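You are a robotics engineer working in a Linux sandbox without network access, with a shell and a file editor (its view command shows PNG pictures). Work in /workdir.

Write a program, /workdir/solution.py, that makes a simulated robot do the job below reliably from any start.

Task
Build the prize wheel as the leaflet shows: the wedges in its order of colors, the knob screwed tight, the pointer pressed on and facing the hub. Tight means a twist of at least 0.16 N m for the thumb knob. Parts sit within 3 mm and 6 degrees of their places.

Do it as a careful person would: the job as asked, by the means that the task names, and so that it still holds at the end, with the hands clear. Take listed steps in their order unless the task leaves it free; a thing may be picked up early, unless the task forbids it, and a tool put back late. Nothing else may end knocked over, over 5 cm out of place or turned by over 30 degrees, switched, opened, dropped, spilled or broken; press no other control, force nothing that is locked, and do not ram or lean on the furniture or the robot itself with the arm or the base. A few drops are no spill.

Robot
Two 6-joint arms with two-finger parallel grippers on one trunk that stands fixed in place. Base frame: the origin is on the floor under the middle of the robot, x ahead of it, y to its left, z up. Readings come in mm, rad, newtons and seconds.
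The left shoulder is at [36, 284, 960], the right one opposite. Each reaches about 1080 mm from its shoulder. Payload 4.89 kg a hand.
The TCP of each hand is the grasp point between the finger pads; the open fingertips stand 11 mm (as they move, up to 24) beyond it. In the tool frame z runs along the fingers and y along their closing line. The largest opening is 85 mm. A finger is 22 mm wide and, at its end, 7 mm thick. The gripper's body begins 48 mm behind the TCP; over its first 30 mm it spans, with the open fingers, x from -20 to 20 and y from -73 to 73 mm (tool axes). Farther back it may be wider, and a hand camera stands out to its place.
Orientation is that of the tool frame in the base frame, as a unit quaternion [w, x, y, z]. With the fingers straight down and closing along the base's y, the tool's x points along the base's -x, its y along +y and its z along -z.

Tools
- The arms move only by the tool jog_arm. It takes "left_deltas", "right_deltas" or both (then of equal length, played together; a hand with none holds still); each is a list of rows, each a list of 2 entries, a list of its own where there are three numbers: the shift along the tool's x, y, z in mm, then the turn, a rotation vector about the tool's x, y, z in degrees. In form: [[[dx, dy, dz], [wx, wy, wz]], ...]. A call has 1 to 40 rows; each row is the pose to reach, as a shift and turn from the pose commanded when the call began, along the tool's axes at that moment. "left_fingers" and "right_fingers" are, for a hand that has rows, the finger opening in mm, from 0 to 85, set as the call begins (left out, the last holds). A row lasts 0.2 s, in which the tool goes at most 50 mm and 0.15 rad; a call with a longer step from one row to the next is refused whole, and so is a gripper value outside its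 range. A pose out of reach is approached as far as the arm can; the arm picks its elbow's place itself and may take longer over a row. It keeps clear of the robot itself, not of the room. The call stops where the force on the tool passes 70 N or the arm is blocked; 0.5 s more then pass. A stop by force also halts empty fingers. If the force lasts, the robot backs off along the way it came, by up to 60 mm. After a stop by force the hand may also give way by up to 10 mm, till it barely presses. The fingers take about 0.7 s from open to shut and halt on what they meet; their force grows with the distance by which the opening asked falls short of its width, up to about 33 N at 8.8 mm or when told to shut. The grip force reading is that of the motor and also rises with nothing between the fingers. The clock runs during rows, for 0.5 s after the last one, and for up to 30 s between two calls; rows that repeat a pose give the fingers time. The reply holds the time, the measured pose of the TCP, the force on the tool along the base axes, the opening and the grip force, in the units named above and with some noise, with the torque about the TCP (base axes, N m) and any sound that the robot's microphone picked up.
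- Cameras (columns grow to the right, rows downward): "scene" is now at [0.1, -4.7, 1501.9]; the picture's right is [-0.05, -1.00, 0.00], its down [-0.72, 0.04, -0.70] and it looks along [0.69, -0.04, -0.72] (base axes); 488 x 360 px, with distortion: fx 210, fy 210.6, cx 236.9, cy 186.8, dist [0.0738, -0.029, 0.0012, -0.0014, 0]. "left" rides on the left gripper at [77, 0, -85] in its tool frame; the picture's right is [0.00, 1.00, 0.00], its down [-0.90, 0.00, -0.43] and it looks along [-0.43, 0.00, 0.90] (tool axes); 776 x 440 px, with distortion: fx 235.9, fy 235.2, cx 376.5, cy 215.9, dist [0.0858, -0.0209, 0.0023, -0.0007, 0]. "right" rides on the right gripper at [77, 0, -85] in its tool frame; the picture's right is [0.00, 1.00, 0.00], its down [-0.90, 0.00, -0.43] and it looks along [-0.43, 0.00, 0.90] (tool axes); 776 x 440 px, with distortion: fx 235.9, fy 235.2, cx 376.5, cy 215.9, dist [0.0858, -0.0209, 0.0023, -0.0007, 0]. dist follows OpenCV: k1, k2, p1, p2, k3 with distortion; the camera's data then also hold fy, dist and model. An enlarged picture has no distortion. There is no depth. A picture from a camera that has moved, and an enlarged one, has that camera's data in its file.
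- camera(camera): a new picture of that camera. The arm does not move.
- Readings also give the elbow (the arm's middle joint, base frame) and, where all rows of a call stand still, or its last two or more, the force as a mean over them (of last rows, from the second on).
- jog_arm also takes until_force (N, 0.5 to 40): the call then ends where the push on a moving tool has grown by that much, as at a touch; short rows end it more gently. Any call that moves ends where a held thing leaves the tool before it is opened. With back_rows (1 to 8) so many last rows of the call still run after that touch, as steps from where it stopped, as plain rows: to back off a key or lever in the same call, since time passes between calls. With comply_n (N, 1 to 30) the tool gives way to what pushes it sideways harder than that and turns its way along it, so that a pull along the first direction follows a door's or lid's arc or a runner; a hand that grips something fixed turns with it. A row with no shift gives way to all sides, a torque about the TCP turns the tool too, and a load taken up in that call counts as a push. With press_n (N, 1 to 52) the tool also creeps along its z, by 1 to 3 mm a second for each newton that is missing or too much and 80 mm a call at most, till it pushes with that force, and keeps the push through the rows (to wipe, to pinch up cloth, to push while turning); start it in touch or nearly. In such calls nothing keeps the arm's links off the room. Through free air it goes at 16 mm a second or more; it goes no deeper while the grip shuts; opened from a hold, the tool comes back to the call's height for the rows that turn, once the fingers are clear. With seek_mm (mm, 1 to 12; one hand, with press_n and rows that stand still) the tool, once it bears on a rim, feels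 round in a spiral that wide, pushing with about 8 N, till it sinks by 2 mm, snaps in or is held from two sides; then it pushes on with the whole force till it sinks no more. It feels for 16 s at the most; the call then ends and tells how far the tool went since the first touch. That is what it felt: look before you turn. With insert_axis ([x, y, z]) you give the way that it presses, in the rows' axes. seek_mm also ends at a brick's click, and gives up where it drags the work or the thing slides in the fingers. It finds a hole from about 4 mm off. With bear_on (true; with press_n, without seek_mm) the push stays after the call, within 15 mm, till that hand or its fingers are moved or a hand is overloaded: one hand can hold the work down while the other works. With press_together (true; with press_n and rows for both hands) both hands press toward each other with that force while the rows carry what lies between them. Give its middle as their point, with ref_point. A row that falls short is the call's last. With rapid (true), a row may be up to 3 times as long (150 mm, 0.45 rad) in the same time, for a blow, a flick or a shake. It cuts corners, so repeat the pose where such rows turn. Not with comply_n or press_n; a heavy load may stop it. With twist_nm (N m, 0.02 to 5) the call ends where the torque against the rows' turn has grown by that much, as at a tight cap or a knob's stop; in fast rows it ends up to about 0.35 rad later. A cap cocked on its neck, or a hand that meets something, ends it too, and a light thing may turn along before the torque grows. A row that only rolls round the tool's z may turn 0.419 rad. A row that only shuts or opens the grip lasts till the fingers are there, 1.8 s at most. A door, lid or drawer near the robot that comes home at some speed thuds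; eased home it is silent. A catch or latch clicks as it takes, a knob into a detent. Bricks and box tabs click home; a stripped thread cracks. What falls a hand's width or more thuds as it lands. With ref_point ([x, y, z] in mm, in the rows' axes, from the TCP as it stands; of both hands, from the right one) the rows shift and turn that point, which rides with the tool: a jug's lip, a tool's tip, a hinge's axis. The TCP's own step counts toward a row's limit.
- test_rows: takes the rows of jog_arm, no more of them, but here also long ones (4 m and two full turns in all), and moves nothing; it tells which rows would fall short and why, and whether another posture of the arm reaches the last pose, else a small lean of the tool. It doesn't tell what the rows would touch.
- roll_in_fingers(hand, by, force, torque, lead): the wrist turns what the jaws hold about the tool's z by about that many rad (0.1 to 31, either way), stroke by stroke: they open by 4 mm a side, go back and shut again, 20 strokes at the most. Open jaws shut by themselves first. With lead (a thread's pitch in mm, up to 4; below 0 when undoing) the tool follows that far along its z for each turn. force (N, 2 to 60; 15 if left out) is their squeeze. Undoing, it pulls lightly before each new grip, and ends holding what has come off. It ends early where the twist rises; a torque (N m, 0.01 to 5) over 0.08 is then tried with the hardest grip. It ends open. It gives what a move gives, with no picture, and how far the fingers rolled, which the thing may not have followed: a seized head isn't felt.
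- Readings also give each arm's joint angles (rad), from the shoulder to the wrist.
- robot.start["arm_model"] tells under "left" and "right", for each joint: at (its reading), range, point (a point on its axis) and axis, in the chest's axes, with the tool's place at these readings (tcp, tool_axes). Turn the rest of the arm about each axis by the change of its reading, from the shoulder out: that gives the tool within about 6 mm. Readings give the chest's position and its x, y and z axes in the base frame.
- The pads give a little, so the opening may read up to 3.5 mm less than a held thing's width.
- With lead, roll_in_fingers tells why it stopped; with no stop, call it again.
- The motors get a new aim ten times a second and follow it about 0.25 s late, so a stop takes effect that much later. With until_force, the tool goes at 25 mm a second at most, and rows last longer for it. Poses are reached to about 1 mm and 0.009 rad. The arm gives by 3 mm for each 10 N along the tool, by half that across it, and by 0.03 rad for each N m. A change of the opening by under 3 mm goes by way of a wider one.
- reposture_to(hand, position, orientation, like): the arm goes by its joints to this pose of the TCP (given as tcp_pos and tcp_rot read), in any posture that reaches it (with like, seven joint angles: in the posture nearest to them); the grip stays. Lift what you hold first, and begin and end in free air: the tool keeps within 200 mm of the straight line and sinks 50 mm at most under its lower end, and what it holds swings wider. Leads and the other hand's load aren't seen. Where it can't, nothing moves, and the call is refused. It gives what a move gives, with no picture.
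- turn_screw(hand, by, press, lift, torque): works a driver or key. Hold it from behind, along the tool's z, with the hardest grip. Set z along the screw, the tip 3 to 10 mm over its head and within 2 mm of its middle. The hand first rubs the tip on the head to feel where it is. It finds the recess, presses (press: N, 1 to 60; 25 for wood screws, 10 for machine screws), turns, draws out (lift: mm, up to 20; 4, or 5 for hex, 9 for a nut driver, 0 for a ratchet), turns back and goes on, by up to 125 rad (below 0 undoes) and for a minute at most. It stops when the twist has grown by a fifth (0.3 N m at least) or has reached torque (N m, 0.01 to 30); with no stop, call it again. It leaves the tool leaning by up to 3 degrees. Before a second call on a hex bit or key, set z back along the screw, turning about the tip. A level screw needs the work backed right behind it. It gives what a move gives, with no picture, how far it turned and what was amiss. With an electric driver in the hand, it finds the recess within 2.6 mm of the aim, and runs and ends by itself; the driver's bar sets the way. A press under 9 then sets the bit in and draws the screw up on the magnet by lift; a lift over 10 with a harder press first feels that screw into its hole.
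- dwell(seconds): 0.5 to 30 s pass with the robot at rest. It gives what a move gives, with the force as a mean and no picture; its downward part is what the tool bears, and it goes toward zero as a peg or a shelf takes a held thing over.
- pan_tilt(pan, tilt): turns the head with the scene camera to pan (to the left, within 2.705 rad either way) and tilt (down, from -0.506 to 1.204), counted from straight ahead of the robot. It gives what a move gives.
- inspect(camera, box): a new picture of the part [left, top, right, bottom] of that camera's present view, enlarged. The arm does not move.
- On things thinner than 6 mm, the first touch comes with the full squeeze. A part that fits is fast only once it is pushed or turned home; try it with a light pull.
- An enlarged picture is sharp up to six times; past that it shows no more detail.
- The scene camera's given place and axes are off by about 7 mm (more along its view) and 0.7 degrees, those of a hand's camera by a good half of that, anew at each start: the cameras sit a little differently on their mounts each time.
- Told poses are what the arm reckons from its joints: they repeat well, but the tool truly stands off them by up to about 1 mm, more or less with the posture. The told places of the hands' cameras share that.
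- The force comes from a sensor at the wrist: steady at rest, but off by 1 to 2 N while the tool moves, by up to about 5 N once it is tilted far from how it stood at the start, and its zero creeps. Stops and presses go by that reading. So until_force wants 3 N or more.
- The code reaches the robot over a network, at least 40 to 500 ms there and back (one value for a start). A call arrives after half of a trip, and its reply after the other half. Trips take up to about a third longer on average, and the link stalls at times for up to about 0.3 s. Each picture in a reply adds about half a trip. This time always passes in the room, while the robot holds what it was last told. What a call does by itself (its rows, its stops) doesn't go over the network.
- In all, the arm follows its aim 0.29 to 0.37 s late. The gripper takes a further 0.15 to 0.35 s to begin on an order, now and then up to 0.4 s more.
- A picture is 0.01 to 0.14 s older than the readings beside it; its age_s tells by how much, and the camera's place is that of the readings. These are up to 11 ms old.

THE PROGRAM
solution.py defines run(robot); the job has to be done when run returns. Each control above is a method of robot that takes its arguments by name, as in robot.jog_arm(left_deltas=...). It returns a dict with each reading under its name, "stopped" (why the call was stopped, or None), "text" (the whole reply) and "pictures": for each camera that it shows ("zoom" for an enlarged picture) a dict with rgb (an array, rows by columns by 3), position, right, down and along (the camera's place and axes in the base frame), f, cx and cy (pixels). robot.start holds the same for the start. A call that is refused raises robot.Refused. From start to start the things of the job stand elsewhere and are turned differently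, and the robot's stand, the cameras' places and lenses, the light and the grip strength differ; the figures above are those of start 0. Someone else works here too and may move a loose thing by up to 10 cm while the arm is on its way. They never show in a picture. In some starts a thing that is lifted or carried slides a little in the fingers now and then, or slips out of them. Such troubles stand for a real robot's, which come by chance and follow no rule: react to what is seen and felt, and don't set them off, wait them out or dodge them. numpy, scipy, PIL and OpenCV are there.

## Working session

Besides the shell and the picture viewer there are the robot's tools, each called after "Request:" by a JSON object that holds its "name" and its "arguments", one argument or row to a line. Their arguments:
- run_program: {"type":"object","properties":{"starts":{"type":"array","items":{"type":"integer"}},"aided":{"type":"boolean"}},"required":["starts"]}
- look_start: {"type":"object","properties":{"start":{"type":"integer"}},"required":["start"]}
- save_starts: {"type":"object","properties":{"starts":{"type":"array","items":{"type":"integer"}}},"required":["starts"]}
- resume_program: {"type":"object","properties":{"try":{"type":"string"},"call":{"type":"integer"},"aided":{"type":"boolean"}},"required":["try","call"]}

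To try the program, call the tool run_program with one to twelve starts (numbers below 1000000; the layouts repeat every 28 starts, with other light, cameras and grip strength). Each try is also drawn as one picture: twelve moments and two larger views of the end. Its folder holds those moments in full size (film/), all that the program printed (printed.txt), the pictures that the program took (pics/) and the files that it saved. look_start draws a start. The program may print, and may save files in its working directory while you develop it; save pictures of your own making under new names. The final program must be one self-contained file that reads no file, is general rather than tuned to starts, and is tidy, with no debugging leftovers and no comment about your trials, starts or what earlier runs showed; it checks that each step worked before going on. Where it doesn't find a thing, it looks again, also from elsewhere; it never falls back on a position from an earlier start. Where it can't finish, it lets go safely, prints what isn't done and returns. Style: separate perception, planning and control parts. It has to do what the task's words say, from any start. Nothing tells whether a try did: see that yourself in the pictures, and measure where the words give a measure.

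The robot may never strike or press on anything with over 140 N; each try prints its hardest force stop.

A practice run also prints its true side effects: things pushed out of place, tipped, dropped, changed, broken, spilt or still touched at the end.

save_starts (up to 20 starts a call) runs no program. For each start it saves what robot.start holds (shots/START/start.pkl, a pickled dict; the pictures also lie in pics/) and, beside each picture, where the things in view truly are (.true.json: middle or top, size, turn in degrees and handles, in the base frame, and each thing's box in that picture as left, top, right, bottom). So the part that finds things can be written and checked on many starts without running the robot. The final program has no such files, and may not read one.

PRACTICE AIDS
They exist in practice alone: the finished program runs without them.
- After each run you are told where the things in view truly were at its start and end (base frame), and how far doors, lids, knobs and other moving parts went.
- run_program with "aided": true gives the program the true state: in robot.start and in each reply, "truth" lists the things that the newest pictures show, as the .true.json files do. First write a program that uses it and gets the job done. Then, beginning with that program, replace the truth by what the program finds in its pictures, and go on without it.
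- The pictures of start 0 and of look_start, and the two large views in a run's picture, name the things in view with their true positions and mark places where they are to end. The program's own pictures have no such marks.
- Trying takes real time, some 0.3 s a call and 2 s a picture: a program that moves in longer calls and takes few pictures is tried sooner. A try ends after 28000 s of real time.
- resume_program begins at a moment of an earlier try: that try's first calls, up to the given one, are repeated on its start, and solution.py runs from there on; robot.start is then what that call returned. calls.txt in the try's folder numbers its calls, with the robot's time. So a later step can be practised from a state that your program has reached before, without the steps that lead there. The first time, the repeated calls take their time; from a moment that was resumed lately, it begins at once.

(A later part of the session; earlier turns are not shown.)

View /tmp/m.png

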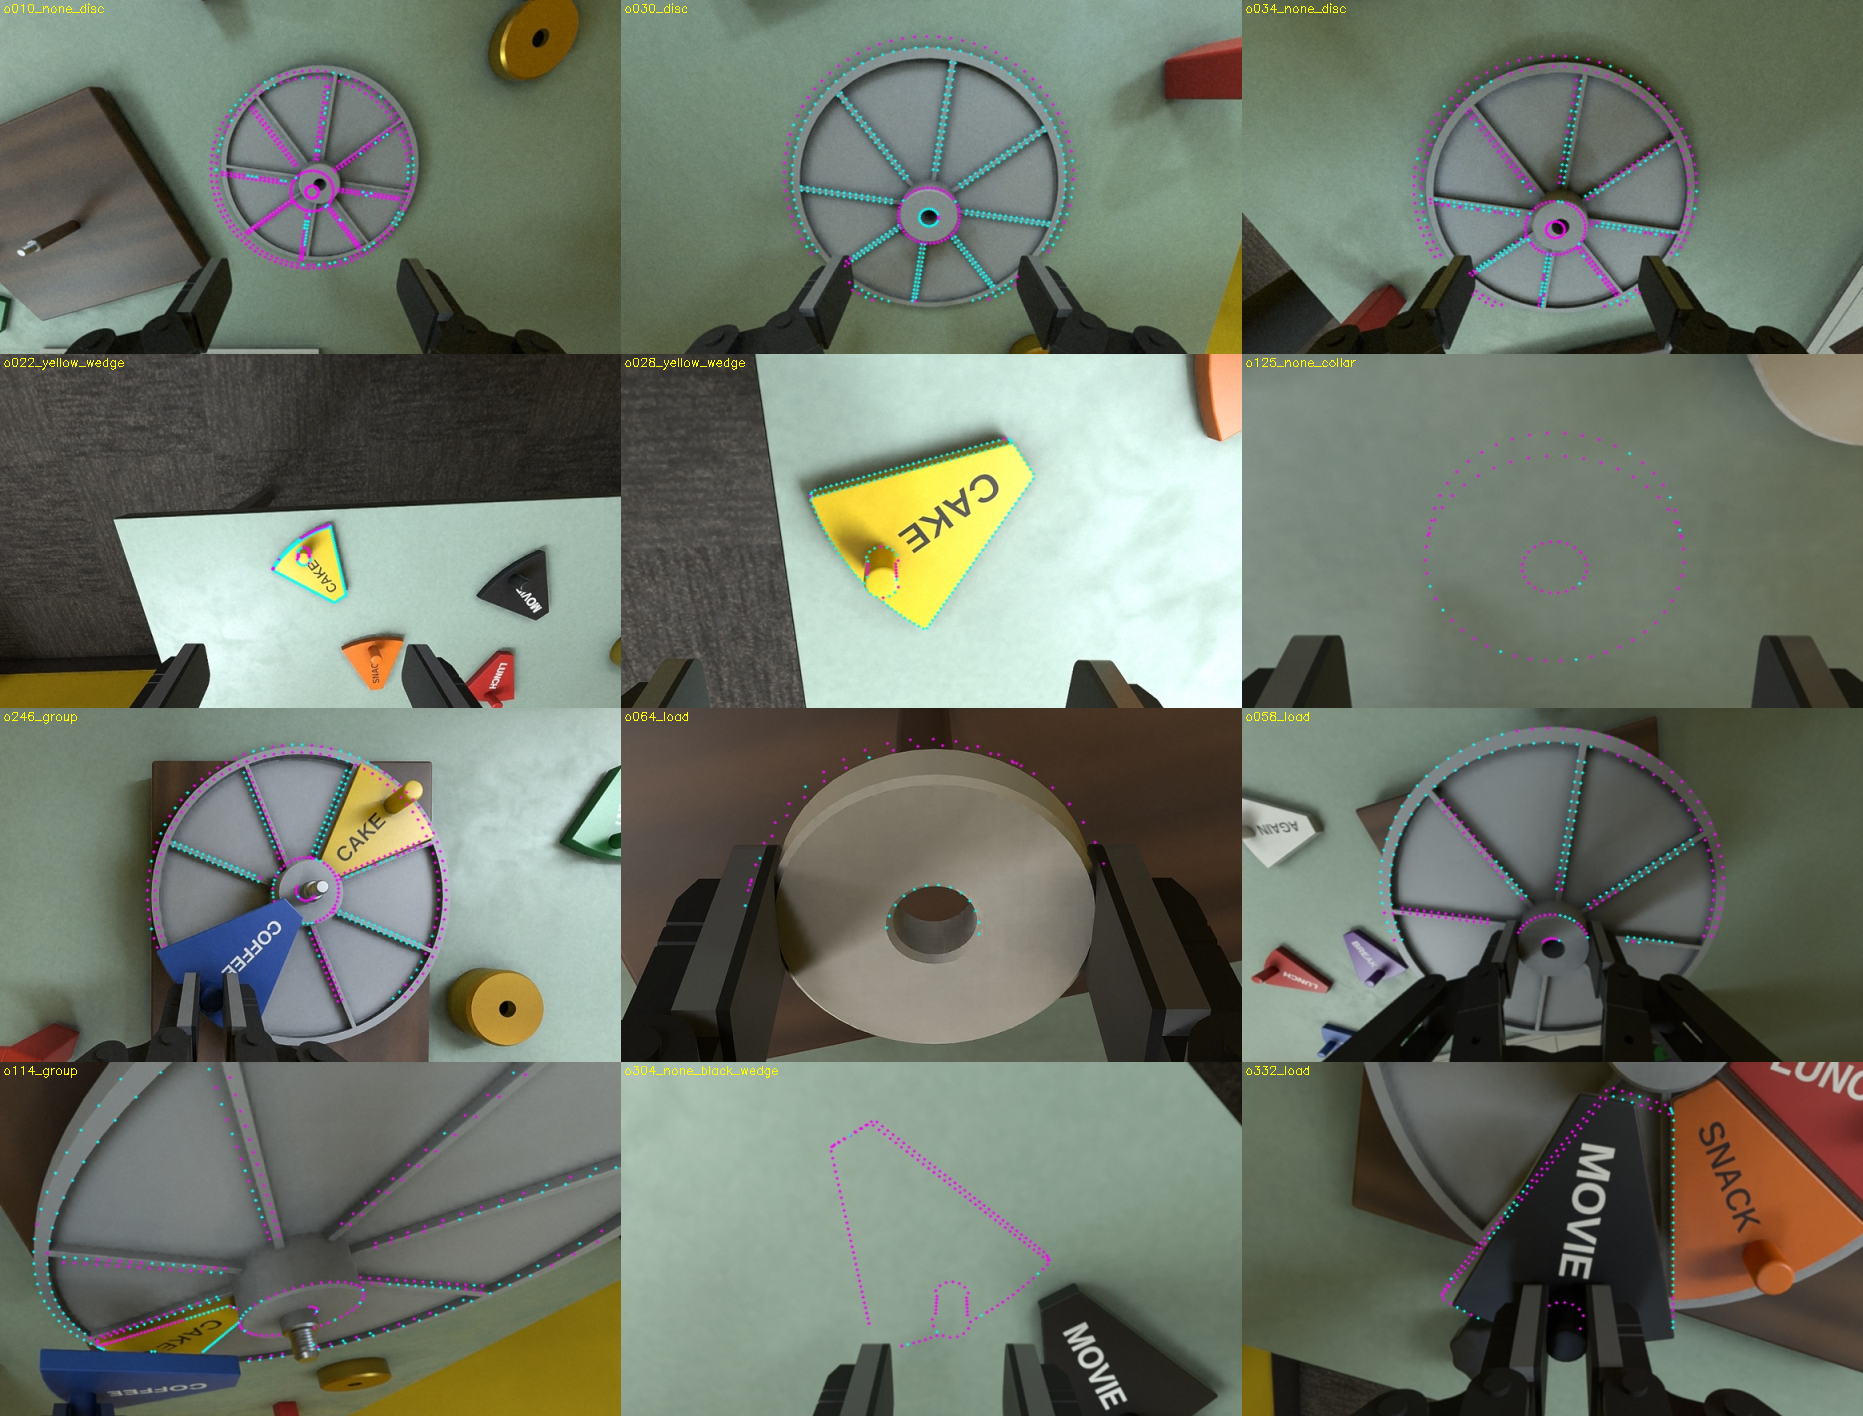

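```bash
cd /workdir/runs && awk '/^STATE/{f=1} f' 010_start6/log.txt | grep -v "^    " | sed -n '1,12p' | cut -c1-190; echo; awk '/^  9[4-9] /{f=1} /^  112 /{f=0} f' 010_start6/log.txt | grep -v "^    "| cut -c1-190; echo;  awk '/^  15[0-9] /{f=1} /^  176 /{f=0} f' 010_start24/log.txt | grep -v "^    "| cut -c1-190; grep -h " load " 010_start{24,11,6}/log.txt | cut -c1-120
```

```text
STATE 36
plan collar left lean 0 head -15 cost 1 [883.8  99.6 760. ] y2.2 t0.0 0.1s
  37 106s l n15 fingers=66.0 [709.5 100.9 794.4] F [-0.3 -0.4  0.1] Mz 0.04 g 66.4 0.0 j6 7  
38 sight collar [708.1 101.3 740. ] y6.4 t0.0 sup 1.00 col 0.33 moved [-1.7  0.5  0.   0.   0.  -0. ] free [ 1.  -0.8 -0.3] err [ 0.1 -0.7  0.   0.   0.   0. ] tilt 0 0.1s
  39 108s l n3  [708.2 101.7 776.6] F [-0.4 -0.8  0.3] Mz 0.02 g 66.4 0.1 j6 7  
  40 109s l n4 until=5.0 [708.5 101.4 762.3] F [-0.4 -0.6  0.4] Mz 0.0 g 66.4 0.1 j6 7  
  41 111s l n1 fingers=0.0 [708.6 101.4 762.2] F [-0.4 -0.1  0.1] Mz 0.01 g 48.4 38.4 j6 7  
  42 113s l n3 until=10 [708.2 101.4 774.3] F [-0.5 -0.1 -0.2] Mz 0.0 g 48.4 38.7 j6 7  
  43 115s l n10  [882.9 100.3 856.7] F [-0.4 -0.2  0. ] Mz 0.0 g 48.4 38.4 j6 -0  
44 load [ -2.6   1.7  12.5  -7.3 -25.4  20.1] sup 0.87 free [ -3.3   2.2  13.9  -7.8 -27.4  28.1]
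45 group stand [881.3  99.3 740. ] y92.1 t0.0 sup 0.70 moved [-2.5 -0.3] err [-0.7 -1.5  0.   0.   0.   0.1] tilt 0 0.4s
## Trouble with the collar: there is no clear way for the hand

  94 246s l n14 fingers=85.0 [717.3 103.4 931.2] F [-0.5 -0.3  0.1] Mz 0.0 g 85.2 0.0 j6 -11  
95 sight collar [716.5 102.8 740. ] y-0.0 t0.0 sup 0.91 col 0.33 moved [-1.1 -0.5  0.   0.   0.  -0. ] free [-1.2 -0.4 -1. ] err [ 0.5 -1.2  0.   0.   0.  -0. ] tilt 0 0.0s
plan collar left lean 0 head -15 cost 1 [883.7  99.5 760. ] y2.3 t0.0 0.1s
  96 249s l n6 fingers=66.0 [716.5 103.  794.7] F [-0.3 -0.4  0.4] Mz 0.02 g 66.4 0.0 j6 0  
97 sight collar [715.6 103.6 740.7] y0.0 t1.0 sup 0.99 col 0.34 moved [-1.   0.9  0.7 -1.  -0.2  0. ] free [ 0.1  0.2 -0.1] err [-0.4 -0.4  0.7 -1.  -0.2 -0. ] tilt 0 0.1s
  98 250s l n3  [714.7 104.1 776.8] F [-0.5 -0.6  0.3] Mz 0.02 g 66.4 0.0 j6 -0  
  99 252s l n4 until=5.0 [715.1 103.8 762.7] F [-0.1 -0.6  0.2] Mz 0.01 g 66.4 0.2 j6 -0  
  100 254s l n1 fingers=0.0 [715.2 103.7 762.9] F [-0.2 -0.5  0.1] Mz 0.04 g 48.4 38.3 j6 0  
  101 255s l n3 until=10 [715.1 104.1 775.1] F [-0.3 -0.3 -0.2] Mz 0.0 g 48.4 38.6 j6 0  
  102 258s l n10  [883.5 100.7 855.6] F [-0.6 -0.7  0.1] Mz -0.01 g 48.4 38.4 j6 -0  
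103 load [ 1.  -0.   0.   0.  -0.  -8.1] sup 1.00 free [ 0.8  0.1  0.2  0.4  0.1 -8.5]
104 group stand [881.1  99.1 740. ] y92.2 t0.0 sup 0.74 moved [-2.6 -0.4] err [-0.9 -1.3  0.   0.   0.   0.2] tilt 0 0.4s
  105 260s l n3  [880.5  99.1 843.2] F [-0.3 -0.1 -0.1] Mz -0.01 g 48.4 38.4 j6 -0  
  106 262s l n23 until=5.0 [879.6  99.4 825.9] F [ 0.  -0.4 -0.2] Mz 0.01 g 48.4 38.3 j6 -0  stopped in row 9 (left hand): the force on the tool changed by as much as was asked; the c
  107 284s l n8 press=8 seek=3 [876.   98.6 781.4] F [7.  4.  5.1] Mz -0.03 g 48.4 38.4 j6 1  
  108 285s l n2 until=5.0 [875.9  98.6 781.5] F [8.9 2.3 6.4] Mz -0.03 g 48.4 37.8 j6 1  
  109 287s l n1 fingers=66.0 [876.1  98.5 781.5] F [ 0.  -0.2 -0.1] Mz 0.01 g 66.4 0.1 j6 1  
  110 288s l n3  [872.7  96.8 808.5] F [-0.6 -0.1 -0.2] Mz 0.0 g 66.4 0.1 j6 1  
111 sight collar [876.5  98.5 761.2] y3.5 t0.5 sup 0.96 col 0.31 moved [-0.6 -0.1  2.   0.   0.   0. ] free [-0.  -0.4  0.1] err [-0.6 -0.5  1.2 -0.1 -0.5 -0. ] tilt 0 0.1s
## Trouble with the collar: it doesn't sit right

  150 333s l n3  [899.4  86.8 824.9] F [-0.1 -0.1  0.2] Mz 0.01 g 11.9 30.8 j6 -37  
  151 335s l n7 until=5.0 [899.4  85.6 810.2] F [ 0.9 -0.1  2.7] Mz -0.03 g 11.9 31.1 j6 -37  
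  152 336s l n1 fingers=28.0 [899.1  85.7 808.3] F [-0.4  0.4  0.8] Mz 0.02 g 28.4 0.1 j6 -37  
  153 338s l n3  [899.5  85.8 849.6] F [-0.2  0.1 -0.1] Mz -0.01 g 28.4 0.2 j6 -37  
154 sight white wedge [900.8  85.1 775. ] y-47.8 t0.2 sup 0.77 col 0.32 moved [ 0.3  0.5  0.  -0.  -0.  -0.1] free [ 1.4 -0.1  0.3] err [ 0.8 -0.2 -1.   0.1  0.2  0.2] tilt 0 0.2s
STATE 154
## Fitted: white wedge
plan red wedge right lean 5 head 120 cost 13 [840.9  63.1 776. ] y-92.8 t0.0 0.1s
  155 342s l n18  [ 378.   378.3 1168.8] F [0.2 0.  0. ] Mz -0.01 g 28.4 0.1 j6 -17  
  156 346s r n16  [ 852.8 -215.6  816.2] F [-0.9  0.8  0.5] Mz -0.01 g 27.5 0.1 j6 30  
157 sight red wedge [ 853.  -214.8  740. ] y-145.4 t0.0 sup 0.95 col 0.04 moved [ 0.4 -2.   0.   0.   0.  -0.8] free [-0.6  0.1  0.2] err [-0.2 -0.6  0.   0.   0.  -1.4] tilt 0 0.1s
  158 348s r n3  [ 851.4 -214.9  798.3] F [-0.6  0.6  0.3] Mz 0.01 g 27.5 0.2 j6 31  
  159 350s r n6 until=5.0 [ 851.8 -215.   775.8] F [-1.   0.7  0.3] Mz 0.0 g 27.5 0.0 j6 31  
  160 351s r n1 fingers=0.0 [ 851.9 -215.   775.8] F [-0.7  0.4  0.3] Mz -0.01 g 11.9 30.2 j6 31  
  161 353s r n3 until=10 [ 851.5 -214.2  787.7] F [-0.7  0.6 -0.4] Mz -0.01 g 11.9 31.0 j6 31  
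  162 357s r n17  [840.8  62.9 848.5] F [-0.6  0.8  0.1] Mz -0.01 g 11.9 30.8 j6 -4  
163 load [ 0.8 -3.2  7.2  2.4 -1.2 -0.4] sup 0.99 free [ 1.  -3.4  7.9  2.6 -1.1 -0.3]
164 group disc [845.9 147.4 770. ] y-94.2 t0.0 sup 0.97 moved [0.9 1.5] err [-0.5  0.8  0.   0.   0.  -1.2] tilt 0 0.1s
  165 360s r n9  [843.3  63.9 841.1] F [-0.7  0.3 -0.3] Mz -0.01 g 11.9 30.8 j6 -4  
166 load [ 0.2  0.2 -0.  -0.  -0.  -0.1] sup 0.99 free [ 0.4 -0.   0.6 -0.  -0.  -0.1]
167 group disc [846.1 147.6 770. ] y-94.2 t0.0 sup 0.97 moved [0.2 0.1] err [-0.6  1.   0.   0.   0.  -1.2] tilt 0 0.1s
  168 362s r n3  [842.8  64.4 817.3] F [-0.7  0.7  0.2] Mz 0.0 g 11.9 30.8 j6 -3  
  169 364s r n7 until=5.0 [843.8  64.8 812.2] F [-0.6  0.3  1.5] Mz -0.01 g 11.6 31.0 j6 -3  stopped in row 6 (right hand): the force on the tool changed by as much as was asked; the 
  170 376s r n8 press=8 seek=3 [841.5  64.  809.2] F [ 0.  -0.3  1.6] Mz -0.06 g 11.6 30.6 j6 -2  stopped in row 8 (right hand): it sank and bears again, or is held from two sides; the com
  171 377s r n4 until=5.0 [841.5  63.8 809.2] F [0.  0.3 0.9] Mz -0.05 g 11.6 31.2 j6 -2  stopped in row 4 (right hand): the force on the tool changed by as much as was asked; the 
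  172 383s r n8 press=8 seek=3 [841.7  61.4 809.1] F [-1.9  1.7  1.8] Mz 0.05 g 11.9 31.0 j6 -4  stopped in row 8 (right hand): it sank and bears again, or is held from two sides; the com
  173 384s r n4 until=5.0 [842.1  61.7 809. ] F [-1.   1.1  1.3] Mz 0.0 g 11.9 31.2 j6 -4  stopped in row 4 (right hand): the force on the tool changed by as much as was asked; the 
  174 387s r n10  [843.2  63.4 841.3] F [-0.6  0.7  0.3] Mz -0.01 g 11.9 31.0 j6 -4  
175 load [-0.2  0.6  0.  -0.  -0.  -0.6] sup 0.99 free [-0.4  0.8  0.1  0.9  0.8 -0.4]
176 group disc [846.7 146.9 770. ] y-92.9 t0.0 sup 0.98 moved [ 0.7 -0.6] err [-1.   0.7  0.   0.   0.  -0.9] tilt 0 0.1s
  177 389s r n3  [845.4  63.4 817.7] F [-1.   0.5  0.1] Mz 0.0 g 11.9 30.8 j6 -5  
  178 391s r n7 until=5.0 [845.4  63.4 811.7] F [-1.   0.2  2. ] Mz -0.01 g 11.9 31.2 j6 -5  stopped in row 6 (right hand): the force on the tool changed by as much as was asked; the 
  179 403s r n8 press=8 seek=3 [845.8  63.8 808.9] F [ 0.4 -0.4  1.3] Mz -0.09 g 11.6 30.3 j6 -5  stopped in row 8 (right hand): it sank and bears again, or is held from two sides; the com
  180 404s r n4 until=5.0 [845.7  63.6 808.9] F [-0.6 -0.1  1.8] Mz -0.06 g 11.6 30.8 j6 -5  stopped in row 3 (right hand): the force on the tool changed by as much as was asked; the 
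  181 412s r n8 press=8 seek=3 [846.6  61.6 808.6] F [-0.6  2.3  2.1] Mz -0.02 g 11.6 31.0 j6 -6  stopped in row 8 (right hand): it sank and bears again, or is held from two sides; the com
  182 413s r n4 until=5.0 [846.6  61.8 808.5] F [-0.4  1.   2.1] Mz -0.02 g 11.6 31.0 j6 -6  stopped in row 4 (right hand): the force on the tool changed by as much as was asked; the 
  183 416s r n10  [845.6  62.7 841.5] F [-0.6  0.5  0.7] Mz -0.01 g 11.6 30.7 j6 -6  
184 load [-0.2 -0.1  0.   0.   0.   1.4] sup 0.99 free [-0.4  0.1  0.4  1.5  0.8  1.6]
185 group disc [846.3 147.4 770. ] y-89.9 t0.0 sup 0.97 moved [-0.4  0.4] err [-0.3  1.3  0.   0.   0.  -0.9] tilt 0 0.1s
  186 418s r n3  [850.   63.2 817.7] F [-1.2  0.5  0.2] Mz -0.02 g 11.6 30.8 j6 -7  
  187 420s r n7 until=5.0 [849.9  63.3 810.9] F [-0.9  0.3  1.8] Mz -0.02 g 11.6 30.7 j6 -7  stopped in row 6 (right hand): the force on the tool changed by as much as was asked; the 
  188 437s r n8 press=8 seek=3 [848.8  61.4 807.8] F [1.3 7.2 8.9] Mz -0.11 g 11.6 31.0 j6 -8  
  189 438s r n4 until=5.0 [848.5  61.4 808. ] F [-0.3  4.5  2.7] Mz -0.04 g 11.6 30.9 j6 -7  stopped in row 4 (right hand): the force on the tool changed by as much as was asked; the 
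  190 456s r n8 press=8 seek=3 [848.3  62.1 807.1] F [-1.   1.2  7.4] Mz 0.0 g 11.9 30.8 j6 -10  
  191 457s r n3 until=5.0 [848.6  62.1 807.2] F [-0.5  0.7  2.6] Mz -0.02 g 11.9 30.8 j6 -10  stopped in row 3 (right hand): the force on the tool changed by as much as was asked; the 
## Trouble with the red wedge: it doesn't go down to its seat
  192 460s r n13  [765.6 -71.3 787.4] F [-0.8  0.5  0.5] Mz 0.0 g 11.9 30.7 j6 -14  
  193 463s r n10 until=5.0 [768.4 -71.2 773.6] F [-1.4  0.9  1.6] Mz 0.0 g 11.9 30.9 j6 -14  stopped in row 9 (right hand): the force on the tool changed by as much as was asked; the 
  194 464s r n1 fingers=28.0 [767.1 -71.4 773.6] F [-0.9  0.4  0.3] Mz -0.01 g 27.5 0.0 j6 -14  
  195 465s r n3  [767.2 -71.5 814.7] F [-0.8  0.5  0. ] Mz -0.03 g 27.5 0.1 j6 -14  
196 sight red wedge [769.  -67.9 736.5] y-90.6 t2.4 sup 0.92 col 0.04 moved [-2.8  3.3 -9.2  2.1  1.5 -0.6] free [-0.   0.1  0.1] err [-2.6  2.  -3.5  1.9  1.4 -0.6] tilt 0 0.1s
  197 470s r n16  [ 378.9 -380.3 1168.6] F [-1.   0.7  0.2] Mz 0.0 g 27.5 0.0 j6 -18  
survey 19.8s missing []
  201 494s r n15 fingers=85.0 [767.6 -69.5 930.5] F [-1.2  0.2  0.7] Mz -0.01 g 84.7 0.1 j6 -10  
202 sight red wedge [769.5 -68.7 735.4] y-90.1 t4.3 sup 0.96 col 0.03 moved [  1.    1.3  -4.6   4.8  -0.4 -90.2] free [-0.5  1.1  0.4] err [-1.8  2.5 -4.6  3.3  2.8 -0.2] tilt 0 3.3s
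plan red wedge left lean 0 head -0 cost 2 [847.9  63.1 776. ] y-89.8 t0.0 0.1s
  203 501s r n15  [ 379.5 -380.1 1168.3] F [-0.6  0.3  0.1] Mz 0.0 g 84.7 0.1 j6 -17  
  204 505s l n18  [766.2 -71.3 810.4] F [0.2 0.1 0.1] Mz 0.01 g 28.4 0.0 j6 -63  
205 sight red wedge [768.9 -70.1 739.7] y-89.2 t0.8 sup 0.97 col 0.09 moved [ 1.1 -0.3  4.3 -2.9 -2.2  1. ] free [-0.  0. -0.] err [-0.4  1.9 -0.3  0.5  0.6  0.8] tilt 0 0.1s
plan red wedge left lean 0 head -0 cost 2 [847.9  63.1 776. ] y-89.8 t0.0 0.1s
  206 507s l n3  [767.8 -70.2 814.4] F [-0.1  0.1 -0.4] Mz -0.01 g 28.4 0.1 j6 -63  
207 sight red wedge [769.1 -70.  739.7] y-89.2 t0.8 sup 0.98 col 0.09 moved [-0.1  0.2 -0.  -0.  -0.   0. ] free [ 0.4 -0.3  0.1] err [-0.5  2.1 -0.3  0.5  0.6  0.8] tilt 0 0.1s
  208 508s l n3  [768.2 -70.3 796.9] F [-0.1  0.2 -0.1] Mz 0.01 g 28.4 0.1 j6 -63  
  209 510s l n6 until=5.0 [768.2 -70.4 774. ] F [0.1 0.3 0. ] Mz 0.01 g 28.4 0.1 j6 -63  
  210 512s l n1 fingers=0.0 [768.2 -70.4 774. ] F [0.3 0.2 0.4] Mz 0.01 g 11.9 30.2 j6 -63  
  211 513s l n3 until=10 [768.4 -70.4 785.3] F [ 0.   0.  -0.6] Mz -0.01 g 11.9 30.7 j6 -63  
  212 516s l n13  [847.9  62.6 848.1] F [-0.1  0.2 -0.3] Mz 0.0 g 11.9 30.7 j6 -74  
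213 load [ 0.5  0.8  2.2 -2.3 -6.1  4. ] sup 0.99 free [ 0.5  0.8  2.5 -2.8 -6.4  4. ]
214 group disc [845.3 147.3 770. ] y-87.5 t0.0 sup 0.69 moved [-2.3  1.2] err [-0.3  0.4 -0.   0.   0.   0.5] tilt 0 0.3s
  215 520s l n9  [847.   61.3 845.7] F [ 0.1  0.1 -0.2] Mz 0.01 g 11.9 30.7 j6 -74  
216 load [ 0.4 -0.  -0.  -0.   0.   2. ] sup 0.99 free [ 0.4  0.  -0.4  0.7 -0.6  2. ]
217 group disc [845.3 147.2 770. ] y-87.4 t0.0 sup 0.67 moved [-0.  -0.1] err [-0.2  0.3 -0.   0.   0.   0.6] tilt 0 0.2s
  218 522s l n3  [846.7  61.5 821.2] F [ 0.2  0.2 -0.3] Mz 0.0 g 11.9 30.8 j6 -76  
  219 524s l n7 until=5.0 [846.8  61.4 808.7] F [ 0.9 -0.1  1.5] Mz -0.01 g 11.9 30.9 j6 -76  stopped in row 7 (left hand): the force on the tool changed by as much as was asked; the c
  220 525s l n1 fingers=28.0 [846.8  61.4 809. ] F [0.7 0.1 1.3] Mz 0.01 g 27.5 0.1 j6 -76  
  221 527s l n3  [846.9  61.5 849.3] F [ 0.4  0.1 -0.1] Mz -0.01 g 27.5 0.1 j6 -76  
222 sight red wedge [845.6  69.5 788.1] y-91.8 t3.9 sup 0.81 col 0.06 moved [-5.8 -2.9 11.3 -2.8  2.6 -4.5] free [-0.   0.1 -0.1] err [-6.1  3.2 12.1 -3.1  2.3  0.3] tilt 0 0.1s
## Trouble with the red wedge: it doesn't sit right
  223 531s l n17  [ 380.1  379.6 1170. ] F [ 0.   0.2 -0.3] Mz -0.01 g 27.5 0.0 j6 -17  
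survey 18.6s missing ['red wedge']
  227 554s l n16 fingers=85.0 [845.6  69.4 929.1] F [-0.2  0.7 -0.1] Mz 0.0 g 85.3 0.1 j6 -9  
228 sight red wedge [842.9  63.6 775.1] y-91.7 t0.0 sup 0.93 col 0.11 moved [ -2.7  -5.9  35.1  -0.   -0.  -91.7] free [-0.2  0.1  0.7] err [-0.1  0.7 -0.9  0.   0.   0.3] tilt 0 3.3s
plan red wedge left lean 0 head -0 cost 2 [851.7  63.1 776. ] y-87.5 t0.0 0.1s
  229 561s l n12 fingers=28.0 [842.7  64.  849.5] F [0.1 0.3 0.2] Mz 0.01 g 28.1 0.2 j6 -76  
230 sight red wedge [842.4  63.1 775.1] y-92.0 t0.0 sup 0.97 col 0.08 moved [ 0.5 -0.5  0.   0.   0.  -0.3] free [1.1 0.  1. ] err [ 0.4  0.3 -0.9  0.   0.   0. ] tilt 0 0.1s
  231 562s l n3  [842.6  63.7 832.1] F [0.1 0.3 0.1] Mz 0.02 g 28.1 0.1 j6 -77  
  232 564s l n6 until=5.0 [842.6  63.5 809.4] F [ 0.   0.3 -0.2] Mz 0.01 g 28.1 0.0 j6 -77  
  233 566s l n1 fingers=0.0 [842.6  63.5 809.6] F [0.1 0.4 0.6] Mz 0.01 g 11.9 30.9 j6 -77  
  234 567s l n3 until=10 [842.5  63.6 821.1] F [ 0.1  0.1 -0.8] Mz -0.02 g 11.9 30.5 j6 -77  
  235 570s l n9  [851.5  63.1 848.1] F [ 0.   0.  -0.2] Mz 0.02 g 11.9 30.4 j6 -72  
236 load [-0.5  0.9  0.  -0.  -0.   0.7] sup 0.90 free [-0.5  0.9  1.4 -0.  -0.4  0.7]
237 group disc [845.9 146.2 770. ] y-90.8 t0.0 sup 0.53 moved [-2.1  0.1] err [ 0.8 -0.   0.   0.   0.   1.2] tilt 0 0.3s
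  238 573s l n9  [843.8  62.5 848.6] F [ 0.2  0.3 -0.4] Mz 0.01 g 11.9 30.4 j6 -76  
239 load [-0.2 -0.   1.6  0.  -0.   0.2] sup 0.95 free [-0.2 -0.   1.6  0.1  0.   0.2]
240 group disc [845.9 147.1 770. ] y-91.8 t0.0 sup 0.70 moved [-0.1  0.9] err [-0.1 -0.1  0.   0.   0.   0.2] tilt 0 0.3s
  241 575s l n3  [842.6  63.1 822. ] F [-0.3  0.2 -0.4] Mz 0.02 g 11.9 30.7 j6 -77  
  242 577s l n7 until=5.0 [842.7  62.9 808. ] F [-0.1 -0.5  3.1] Mz 0.02 g 11.9 30.8 j6 -77  
  243 578s l n1 fingers=28.0 [842.8  63.1 806.4] F [0.1 0.  1.1] Mz 0.01 g 27.5 0.1 j6 -77  
  244 580s l n3  [842.8  63.  847.4] F [ 0.  -0.1 -0.6] Mz -0.03 g 27.5 0.1 j6 -77  
245 sight red wedge [841.8  65.9 779.5] y-92.9 t0.3 sup 0.89 col 0.08 moved [-2.1 -1.8  4.2  0.  -0.  -1.2] free [ 0.  -0.6  1.3] err [-2.5  2.4  3.5 -0.1  0.2  1.1] tilt 0 0.1s
## Trouble with the red wedge: it doesn't sit right
  246 584s l n17  [ 379.2  380.5 1167.8] F [ 0.1  0.6 -0.2] Mz 0.0 g 27.5 0.0 j6 -18  
survey 18.8s missing ['red wedge']
  250 607s l n16 fingers=85.0 [840.6  66.5 928.7] F [-0.6  0.2  0.1] Mz 0.0 g 85.3 0.0 j6 -9  
251 sight red wedge [841.2  63.4 774.4] y-92.9 t0.0 sup 0.95 col 0.11 moved [ -0.6  -2.5  34.4  -0.   -0.  -92.9] free [ 0.1 -0.3  0.5] err [ 0.   1.9 -1.6  0.   0.   1.1] tilt 0 3.4s
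plan red wedge left lean 0 head -0 cost 3 [845.3  63.1 776. ] y-91.8 t0.0 0.1s
  252 614s l n12 fingers=28.0 [840.4  63.9 848.4] F [ 0.   0.2 -0.2] Mz 0.0 g 28.1 0.0 j6 -77  
253 sight red wedge [841.7  65.6 779.2] y-93.0 t0.0 sup 0.89 col 0.08 moved [-2.2  0.4  4.8  0.   0.  -0.1] free [-0.  -0.7  1. ] err [-2.2  2.3  3.2  0.   0.   1. ] tilt 0 0.1s
< truncated lines 143-205 >
...F [-1.   0.4  0.7] Mz 0.0 g 85.3 0.0 j6 -10  
310 sight black wedge [726.5 -23.5 740. ] y70.6 t0.0 sup 0.78 col 0.02 moved [-0.   0.6  0.   0.   0.  70.6] free [ 0.2 -0.5 -0.6] err [ 1.5 -0.5  0.   0.   0.  -1.4] tilt 0 3.5s
plan black wedge left lean 0 head 15 cost 5 [765.2 152.4 776. ] y175.6 t0.0 0.1s
  311 754s r n15  [ 380.5 -380.3 1170. ] F [-0.4  0.8  0.1] Mz 0.01 g 85.3 0.1 j6 -17  
  312 758s l n17  [726.1 -24.3 815.7] F [-0.6  0.1 -0.3] Mz 0.01 g 28.4 0.0 j6 110  
313 sight black wedge [726.6 -24.1 740. ] y72.2 t0.0 sup 0.87 col 0.18 moved [-0.6 -0.3  0.   0.   0.   1.6] free [-0.8 -0.3  0.5] err [ 0.9 -0.8  0.   0.   0.   0.2] tilt 0 0.1s
  314 759s l n3  [726.5 -24.1 797.8] F [-0.3  0.4 -0.4] Mz 0.02 g 28.4 0.1 j6 111  
  315 761s l n6 until=5.0 [727.  -24.4 774.6] F [ 0.3 -0.1  0.1] Mz 0.03 g 28.4 0.0 j6 111  
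  316 763s l n1 fingers=0.0 [727.2 -24.3 774.6] F [0.  0.  0.5] Mz 0.01 g 11.9 30.5 j6 111  
  317 764s l n3 until=10 [727.4 -24.  786.6] F [-0.2  0.  -0.7] Mz 0.0 g 11.9 31.0 j6 111  
  318 770s l n26  [749.6  81.  858.7] F [-0.4 -0.2 -0.2] Mz 0.01 g 11.9 30.9 j6 -50  
  319 775s l n19  [765.2 152.3 848.4] F [-0.2  0.4 -0.2] Mz 0.02 g 11.9 30.9 j6 -159  
320 load [-1.5 -0.2  4.2  7.9 -0.7 -1. ] sup 0.92 free [-1.5 -0.2  4.2  8.  -0.7 -1. ]
321 group disc [846.8 147.5 770. ] y-92.7 t0.0 sup 0.66 moved [-1.2  1.5] err [-0.6  1.8  0.   0.   0.   0.3] tilt 0 0.3s
  322 778s l n10  [761.4 146.7 844.1] F [ 0.6 -0.2  0.7] Mz 0.03 g 11.9 31.3 j6 -153  
323 load [-0.2  1.   0.   0.  -0.   0.1] sup 0.84 free [-0.3  1.   1.5  1.1  0.8  0.2]
324 group disc [846.7 147.6 770. ] y-92.7 t0.0 sup 0.64 moved [-0.1  0. ] err [-0.6  1.6  0.   0.   0.   0.3] tilt 0 0.3s
  325 780s l n3  [761.2 148.1 819.8] F [ 0.4  0.2 -0.2] Mz 0.03 g 11.9 31.2 j6 -153  
  326 782s l n7 until=5.0 [761.8 147.6 811.4] F [0.8 0.1 1.2] Mz 0.03 g 11.9 30.4 j6 -153  stopped in row 6 (left hand): the force on the tool changed by as much as was asked; the c
  327 799s l n8 press=8 seek=3 [761.2 148.9 809.8] F [0.1 0.2 6.6] Mz 0.0 g 11.9 30.4 j6 -156  
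  328 801s l n4 until=5.0 [761.7 148.5 810. ] F [-0.1 -0.5  2.4] Mz 0.0 g 11.9 30.9 j6 -158  stopped in row 4 (left hand): the force on the tool changed by as much as was asked; the c
  329 818s l n8 press=8 seek=3 [760.5 149.5 808.6] F [ 0.1 -2.7  7.8] Mz -0.09 g 11.9 30.9 j6 -161  
  330 819s l n3 until=5.0 [760.6 149.5 809. ] F [ 0.5 -0.3  2.9] Mz 0.02 g 11.9 30.6 j6 -161  stopped in row 3 (left hand): the force on the tool changed by as much as was asked; the c
  331 822s l n11  [761.8 149.  842.8] F [ 0.7  0.5 -0.4] Mz 0.03 g 11.6 30.9 j6 -153  
332 load [-3.  -1.2  7.3 -4.4  7.2 -0.4] sup 0.47 free [-3.8 -1.5  8.4 -3.7  9.1 -0.4]
## Trouble with the black wedge: it has shifted too far in the fingers
  333 826s l n14  [808.  332.  789.3] F [0.4 0.2 0.1] Mz 0.02 g 11.6 30.6 j6 -165  
  334 828s l n10 until=5.0 [808.5 332.  776.4] F [0.4 0.  0.5] Mz 0.02 g 11.6 30.5 j6 -165  stopped in row 8 (left hand): the force on the tool changed by as much as was asked; the c
  335 830s l n1 fingers=28.0 [808.4 332.  776.4] F [0.7 0.6 0.4] Mz 0.02 g 27.5 0.0 j6 -165  
  336 831s l n3  [808.5 332.  817.3] F [ 0.3  0.4 -0.1] Mz 0.0 g 27.5 0.1 j6 -165  
337 sight black wedge [809.1 334.9 738.5] y-171.3 t0.0 sup 0.94 col 0.10 moved [ 1.2  0.6 -8.1  0.2  0.2  8.8] free [-0.2 -1.   0.8] err [-0.4 -0.2 -1.5  0.   0.   0.7] tilt 0 0.3s
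  338 837s l n22  [ 406.6  376.3 1145.8] F [ 0.1  0.3 -0.3] Mz 0.0 g 27.5 0.2 j6 -26  
  339 838s l n3  [ 378.9  379.3 1169.6] F [0.3 0.4 0.1] Mz 0.0 g 27.5 0.1 j6 -17  
survey 19.1s missing []
  343 861s l n14 fingers=85.0 [811.1 334.2 930. ] F [0.  0.3 0.1] Mz 0.01 g 84.7 0.1 j6 -10  
344 sight black wedge [803.7 337.3 758.9] y-170.9 t4.3 sup 0.69 col 0.09 moved [  -7.5    2.9   18.9   -0.4    6.4 -170.8] free [ 0.  -0.  -0.1] err [ 4.6 -3.4 18.9 -4.3  0.   1.1] tilt 0 3.
plan black wedge left lean 0 head 15 cost 6 [765. 150. 776.] y177.3 t0.0 0.1s
  345 870s l n23 fingers=28.0 [804.4 334.9 834.2] F [0.5 0.5 0.4] Mz 0.03 g 27.5 0.0 j6 -158  
346 sight black wedge [809.6 334.7 740. ] y-170.9 t0.0 sup 0.99 col 0.18 moved [ -5.4   4.9 -18.6   4.3  -0.1  -0.1] free [-0.6  0.9 -0. ] err [-0.9 -0.   0.   0.   0.   1.1] tilt 0 0.3s
plan black wedge left lean 0 head 15 cost 6 [765. 150. 776.] y177.3 t0.0 0.1s
  347 872s l n3  [809.9 334.9 815.7] F [-0.1  0.4  0.1] Mz 0.02 g 27.5 0.1 j6 -160  
348 sight black wedge [809.7 334.8 740. ] y-171.0 t0.0 sup 0.98 col 0.17 moved [-0.1 -0.   0.   0.   0.  -0. ] free [ 0.5  0.1 -0.2] err [-1.  -0.1  0.   0.   0.   1. ] tilt 0 0.1s
  349 874s l n3  [809.5 335.  797. ] F [-0.1  0.3 -0.1] Mz 0.02 g 27.5 0.1 j6 -160  
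  350 876s l n6 until=5.0 [809.6 334.8 774.9] F [-0.2  0.6  0.4] Mz 0.02 g 27.5 0.2 j6 -160  
  351 877s l n1 fingers=0.0 [809.6 334.8 774.6] F [-0.2  0.3  0.3] Mz 0.01 g 11.9 30.8 j6 -160  
  352 878s l n3 until=10 [809.6 335.  786.4] F [-0.1  0.1 -0.6] Mz -0.01 g 11.9 30.7 j6 -160  
  353 882s l n14  [765.  149.9 848.3] F [ 0.1  0.  -0.3] Mz 0.02 g 11.9 30.8 j6 -157  
354 load [-0.7  0.7  3.5  8.  -0.5 -0. ] sup 0.89 free [-0.7  0.7  3.5  8.1 -0.5 -0. ]
355 group disc [846.8 147.5 770. ] y-94.1 t0.0 sup 0.74 moved [-1.1  1.4] err [-0.6  0.8 -0.   0.   0.   0.9] tilt 0 0.2s
  356 886s l n10  [762.8 149.8 844.6] F [ 0.8  0.2 -0.2] Mz 0.03 g 11.9 30.8 j6 -156  
357 load [-2.1  1.6  5.5  2.5  5.4  0.3] sup 0.86 free [-2.1  1.6  5.5  2.5  5.4  0.3]
358 group disc [846.6 147.2 770. ] y-94.1 t0.0 sup 0.63 moved [-0.2 -0.3] err [-0.3  0.6 -0.   0.   0.   0.9] tilt 0 0.3s
  359 889s l n9  [762.9 150.7 838.9] F [ 0.6  0.5 -0.3] Mz 0.04 g 11.9 31.6 j6 -155  
360 load [-2.   1.4  2.2 -0.6  2.7  0.9] sup 0.83 free [-2.   1.4  2.2 -0.6  2.7  0.9]
361 group disc [847.  147.3 770. ] y-94.1 t0.0 sup 0.61 moved [0.3 0.1] err [-0.4  0.9 -0.   0.   0.   0.9] tilt 0 0.3s
  362 891s l n3  [762.8 151.8 815.9] F [-0.9  1.2  6.3] Mz 0.05 g 11.9 30.9 j6 -157  
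  363 892s l n8 until=5.0 [763.2 151.3 815.5] F [0.4 0.7 2.2] Mz 0.05 g 11.9 30.9 j6 -157  stopped in row 4 (left hand): the force on the tool changed by as much as was asked; the c
  364 910s l n8 press=8 seek=3 [761.6 149.4 814.4] F [1.6 1.3 7.6] Mz 0.09 g 11.9 29.9 j6 -158  
  365 911s l n7 until=5.0 [761.1 148.7 814.9] F [1.  0.9 1. ] Mz 0.05 g 11.9 30.2 j6 -157  stopped in row 3 (left hand): the force on the tool changed by as much as was asked; the c
  366 928s l n8 press=8 seek=3 [760.3 146.1 814. ] F [2.6 1.9 8. ] Mz 0.1 g 11.9 30.1 j6 -158  
  367 929s l n7 until=5.0 [759.9 145.7 814.3] F [0.7 0.4 2.3] Mz 0.04 g 11.9 30.6 j6 -157  stopped in row 3 (left hand): the force on the tool changed by as much as was asked; the c
  368 932s l n9  [762.2 151.5 836.3] F [ 0.2  0.8 -0.7] Mz 0.06 g 11.9 31.1 j6 -157  
369 load [-3.8  1.6  6.4  2.4  5.9  2. ] sup 0.71 free [-3.7  1.5  6.3  2.3  5.9  1.9]
370 group disc [846.9 147.3 770. ] y-90.7 t0.0 sup 0.59 moved [-0.1 -0.1] err [-0.3  0.9 -0.   0.   0.   0.3] tilt 0 0.3s
## Trouble with the black wedge: it doesn't go down to its seat
  371 938s l n22  [782.3 238.2 827.3] F [ 0.7  0.5 -0.4] Mz 0.05 g 11.9 30.5 j6 -7  
  372 943s l n21  [802.6 321.8 818.7] F [ 0.7  0.3 -0.2] Mz 0.05 g 11.9 30.7 j6 139  
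  373 945s l n8  [807.3 335.9 781.1] F [-0.5  1.3  8.7] Mz 0.11 g 11.9 31.0 j6 164  
  374 947s l n11 until=5.0 [807.5 336.2 779.8] F [1.5 0.2 2.3] Mz 0.06 g 11.9 30.7 j6 164  stopped in row 4 (left hand): the force on the tool changed by as much as was asked; the c
  375 948s l n1 fingers=28.0 [806.4 335.9 779.5] F [ 0.6  0.4 -0.3] Mz 0.05 g 27.5 0.1 j6 164  
  376 949s l n3  [807.4 335.7 820.6] F [ 0.7  0.7 -0.6] Mz 0.04 g 27.5 0.1 j6 164  
377 sight black wedge [806.7 341.3 744.5] y151.5 t0.0 sup 0.70 col 0.11 moved [  7.4  -3.4 -18.1   0.3  -0.8   1.4] free [0.6 0.2 1.8] err [-4.4 -0.6  4.5  0.   0.   0.5] tilt 0 0.4s
  378 955s l n22  [ 411.   375.7 1151.2] F [ 0.   0.5 -0.4] Mz 0.0 g 27.5 0.0 j6 -4  
  379 956s l n3  [ 380.3  379.9 1169.7] F [ 0.2  0.1 -0.2] Mz -0.01 g 27.5 0.1 j6 -17  
survey 21.3s missing []
  383 982s l n13 fingers=85.0 [804.4 342.1 929.1] F [-0.3  0.5 -0.2] Mz 0.02 g 85.3 0.1 j6 -10  
384 sight black wedge [802.6 343.1 740. ] y152.0 t3.9 sup 0.80 col 0.11 moved [ -2.    1.5  -0.   -3.1  -4.3 152. ] free [-0.  -0.7  0.1] err [ 0.  -0.2 -0.  -3.6  1.4  1.1] tilt 0 4.2s
plan black wedge left lean 0 head -30 cost 6 [764.8 147.  776. ] y179.3 t0.0 0.1s
  385 991s l n20 fingers=28.0 [801.  342.5 814.9] F [-0.1  0.3  0.1] Mz 0.02 g 27.5 0.0 j6 119  
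386 sight black wedge [803.2 342.3 740.1] y151.8 t0.6 sup 0.99 col 0.13 moved [-0.9  0.4  0.1  3.1 -1.6 -0.2] free [ 0. -0.  0.] err [-0.8  0.2  0.1 -0.5 -0.2  0.8] tilt 0 0.1s
  387 992s l n3  [802.9 343.1 796.7] F [ 0.1  0.4 -0.3] Mz 0.02 g 27.5 0.1 j6 118  
  388 994s l n6 until=5.0 [802.9 342.4 773.8] F [-0.3  0.2 -0.2] Mz 0.03 g 27.5 0.1 j6 118  
  389 996s l n1 fingers=0.0 [802.9 342.4 773.8] F [-0.3  0.1 -0.1] Mz 0.03 g 11.9 30.8 j6 118  
  390 997s l n3 until=10 [803.  342.4 785.9] F [-0.1  0.2 -0.7] Mz 0.01 g 11.9 30.4 j6 118  
  391 1001s l n14  [764.3 147.1 848.3] F [ 0.1  0.5 -0.3] Mz 0.03 g 11.9 30.6 j6 160  
392 load [-0.5 -0.1  0.3  2.5 -1.3  0.3] sup 0.98 free [-0.5 -0.1  0.3  2.5 -1.3  0.3]
393 group disc [847.  147.7 770. ] y-90.6 t0.0 sup 0.68 moved [-0.8  1.6] err [-0.7  1.  -0.   0.   0.   0.4] tilt 0 0.3s
  394 1003s l n3  [762.6 147.6 824.4] F [ 0.1  0.1 -0.2] Mz 0.03 g 11.9 31.2 j6 161  
  395 1005s l n7 until=5.0 [762.6 147.4 808.4] F [-0.2  0.2  2.5] Mz 0.03 g 11.9 30.4 j6 161  
  396 1007s l n1 fingers=28.0 [762.8 147.4 808. ] F [1.2 0.7 1.8] Mz 0.05 g 27.5 0.2 j6 161  
  397 1008s l n3  [762.4 147.3 848.5] F [ 0.4  0.4 -0.2] Mz 0.0 g 27.5 0.1 j6 161  
398 sight black wedge [766.3 144.5 782.6] y-179.2 t2.0 sup 0.83 col 0.11 moved [-2.4  4.3  8.2  0.   2.1  1.3] free [-0. -0.  0.] err [-4.8  0.1  6.6  0.2  2.  -0.2] tilt 0 0.1s
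## Trouble with the black wedge: it doesn't sit right
  399 1014s l n23  [ 379.9  379.1 1170.2] F [-0.1  0.4 -0.3] Mz 0.01 g 27.5 0.0 j6 -17  
survey 19.6s missing ['black wedge']
  403 1037s l n14 fingers=85.0 [765.6 144.1 929.2] F [-0.3  0.4 -0.5] Mz 0.01 g 85.3 0.0 j6 -10  
404 sight black wedge [751.  146.8 803. ] y-178.6 t0.0 sup 0.65 col 0.22 moved [ -15.3    2.2   63.    -0.    -0.  -178.6] free [0.9 1.5 0.6] err [10.5 -2.4 27.   0.   0.   0.4] tilt 0 3.8s
plan black wedge left lean 0 head 15 cost 6 [764.6 146.9 776. ] y179.4 t0.0 0.1s
  405 1046s l n22 fingers=28.0 [750.9 146.3 878. ] F [-0.3  0.2 -0.1] Mz 0.03 g 28.4 0.0 j6 -153  
406 sight black wedge NONE 0.2s [751.  146.8 803. ] y-178.6 t0.0 err [10.5 -2.4 27.   0.   0.   0.4] tilt 0
## Trouble with the black wedge: the black wedge is not where it was
## Giving up: 6 attempts with the black wedge failed
  407 1052s l n22 fingers=85.0 [ 403.7  364.6 1151. ] F [-0.5  0.2 -0.2] Mz 0.01 g 85.3 0.1 j6 -24  
  408 1053s l n3  [ 379.3  380.1 1169.9] F [ 0.2  0.  -0.4] Mz 0.01 g 85.3 0.0 j6 -18  
  409 1055s r n3  [ 380.4 -380.2 1170.4] F [-0.5  0.4  0.5] Mz 0.0 g 85.3 0.0 j6 -17  
## Not fitted: black wedge, green wedge, purple wedge, hub cover, knob, pointer
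44 load [ 0.2  0.3  0.   0.  -0.   0.8] sup 1.00 free [ 0.1  0.2  0.6  0.1 -0.7  0.2]
58 load [-0.3 -0.3  0.  -0.   0.  -0.6] sup 0.49 free [-0.1  0.3  1.2 -0.  -0.1  0. ]
77 load [-0.5  0.5 -3.6  0.  -0.  -1. ] sup 0.97 free [-0.5  0.5 -3.7  0.1  0.3 -1. ]
93 load [ 2.2  0.7 -0.7  1.8 -5.2  2. ] sup 0.93 free [ 2.2  0.7 -0.7  1.8 -5.2  2. ]
96 load [-0.1 -0.3 -0.  -0.   0.   1.5] sup 0.99 free [ 0.5  0.  -0.1  0.7 -0.8  1. ]
113 load [-0.9  1.1 -0.   0.  -0.   0.2] sup 0.88 free [-0.4  4.  -0.9  0.6  0.4  1.6]
133 load [-1.2  0.8  0.   0.  -0.   0.3] sup 0.86 free [ 0.4  2.2 -0.9  0.7 -1.2 -0.7]
148 load [-0.1  0.2  0.   0.  -0.   1.7] sup 0.99 free [ 0.5  0.1 -1.  -0.2 -1.7  1.7]
163 load [ 0.8 -3.2  7.2  2.4 -1.2 -0.4] sup 0.99 free [ 1.  -3.4  7.9  2.6 -1.1 -0.3]
166 load [ 0.2  0.2 -0.  -0.  -0.  -0.1] sup 0.99 free [ 0.4 -0.   0.6 -0.  -0.  -0.1]
175 load [-0.2  0.6  0.  -0.  -0.  -0.6] sup 0.99 free [-0.4  0.8  0.1  0.9  0.8 -0.4]
184 load [-0.2 -0.1  0.   0.   0.   1.4] sup 0.99 free [-0.4  0.1  0.4  1.5  0.8  1.6]
213 load [ 0.5  0.8  2.2 -2.3 -6.1  4. ] sup 0.99 free [ 0.5  0.8  2.5 -2.8 -6.4  4. ]
216 load [ 0.4 -0.  -0.  -0.   0.   2. ] sup 0.99 free [ 0.4  0.  -0.4  0.7 -0.6  2. ]
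236 load [-0.5  0.9  0.  -0.  -0.   0.7] sup 0.90 free [-0.5  0.9  1.4 -0.  -0.4  0.7]
239 load [-0.2 -0.   1.6  0.  -0.   0.2] sup 0.95 free [-0.2 -0.   1.6  0.1  0.   0.2]
261 load [ 1.5  0.9 -2.5 -0.  -0.   1. ] sup 0.98 free [ 1.5  0.8 -2.5 -0.3 -0.3  1. ]
264 load [ 0.4 -0.2  0.   0.   0.   0. ] sup 0.98 free [ 0.4 -0.2  0.3 -0.3 -0.4  0. ]
279 load [-0.2 -0.7  1.5  0.  -0.  -0.1] sup 0.99 free [-0.2 -0.8  1.5 -0.3  0.6 -0.1]
320 load [-1.5 -0.2  4.2  7.9 -0.7 -1. ] sup 0.92 free [-1.5 -0.2  4.2  8.  -0.7 -1. ]
323 load [-0.2  1.   0.   0.  -0.   0.1] sup 0.84 free [-0.3  1.   1.5  1.1  0.8  0.2]
332 load [-3.  -1.2  7.3 -4.4  7.2 -0.4] sup 0.47 free [-3.8 -1.5  8.4 -3.7  9.1 -0.4]
354 load [-0.7  0.7  3.5  8.  -0.5 -0. ] sup 0.89 free [-0.7  0.7  3.5  8.1 -0.5 -0. ]
357 load [-2.1  1.6  5.5  2.5  5.4  0.3] sup 0.86 free [-2.1  1.6  5.5  2.5  5.4  0.3]
360 load [-2.   1.4  2.2 -0.6  2.7  0.9] sup 0.83 free [-2.   1.4  2.2 -0.6  2.7  0.9]
369 load [-3.8  1.6  6.4  2.4  5.9  2. ] sup 0.71 free [-3.7  1.5  6.3  2.3  5.9  1.9]
392 load [-0.5 -0.1  0.3  2.5 -1.3  0.3] sup 0.98 free [-0.5 -0.1  0.3  2.5 -1.3  0.3]
139 load [ 0.8  0.1  0.   0.  -0.  24.4] sup 1.00 free [ 0.8  0.1  0.2 -0.  -0.5 24.6]
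153 load [-0.2 -0.2  0.   0.  -0.  -0.1] sup 0.58 free [-0.4 -0.   0.6  0.   0.1  0.1]
167 load [ 0.  -2.4  0.   0.  -0.   0.3] sup 0.88 free [ 0.1 -2.3  0.1 -0.  -0.6 -0.2]
192 load [ 0.7  1.1 -0.9 -2.9 -1.1  0.2] sup 0.93 free [ 0.7  1.1 -0.9 -2.9 -1.   0.2]
197 load [-0.8  0.8  1.3 -4.   3.1 -0.5] sup 0.91 free [-0.7  0.7  1.2 -4.6  4.  -0.6]
221 load [-2.4  1.5  0.9  0.3 -5.   0.9] sup 0.93 free [-2.4  1.4  0.9  0.2 -5.5  0.8]
245 load [-1.5 -0.4  0.9 -2.3 -0.3  0.3] sup 0.99 free [-1.5 -0.4  0.9 -2.3 -0.3  0.3]
268 load [-1.2 -3.  -3.7 -0.7  4.9 -2.9] sup 0.89 free [-1.2 -3.  -3.7 -0.7  4.9 -2.9]
301 load [-0.7 -0.1  0.  -0.   0.  -0. ] sup 0.91 free [-1.2  0.1  0.6 -0.6  0.2 -0.2]
321 load [ 2.1 -1.5 -0.   0.  -0.   0. ] sup 0.93 free [ 1.9 -1.3  0.1  0.   0.6 -0.5]
44 load [ -2.6   1.7  12.5  -7.3 -25.4  20.1] sup 0.87 free [ -3.3   2.2  13.9  -7.8 -27.4  28.1]
64 load [ -4.9   0.2  13.3 -14.6 -15.   14. ] sup 0.41 free [ -3.4  -0.3  12.2 -18.4 -15.3  24.4]
83 load [ -4.5  -0.1  12.1 -12.8 -15.9  -4.2] sup 0.78 free [ -3.5  -0.2  11.6 -14.2 -18.    3.5]
103 load [ 1.  -0.   0.   0.  -0.  -8.1] sup 1.00 free [ 0.8  0.1  0.2  0.4  0.1 -8.5]
125 load [ -5.9   2.2  11.4  -1.6 -10.7  30.2] sup 0.60 free [ -5.1   2.   11.3  -3.6 -12.3  30.2]
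145 load [ -5.2   1.8  12.9  -1.8 -15.    0.8] sup 0.66 free [ -5.1   1.7  12.7  -3.5 -14.4   8.6]
```

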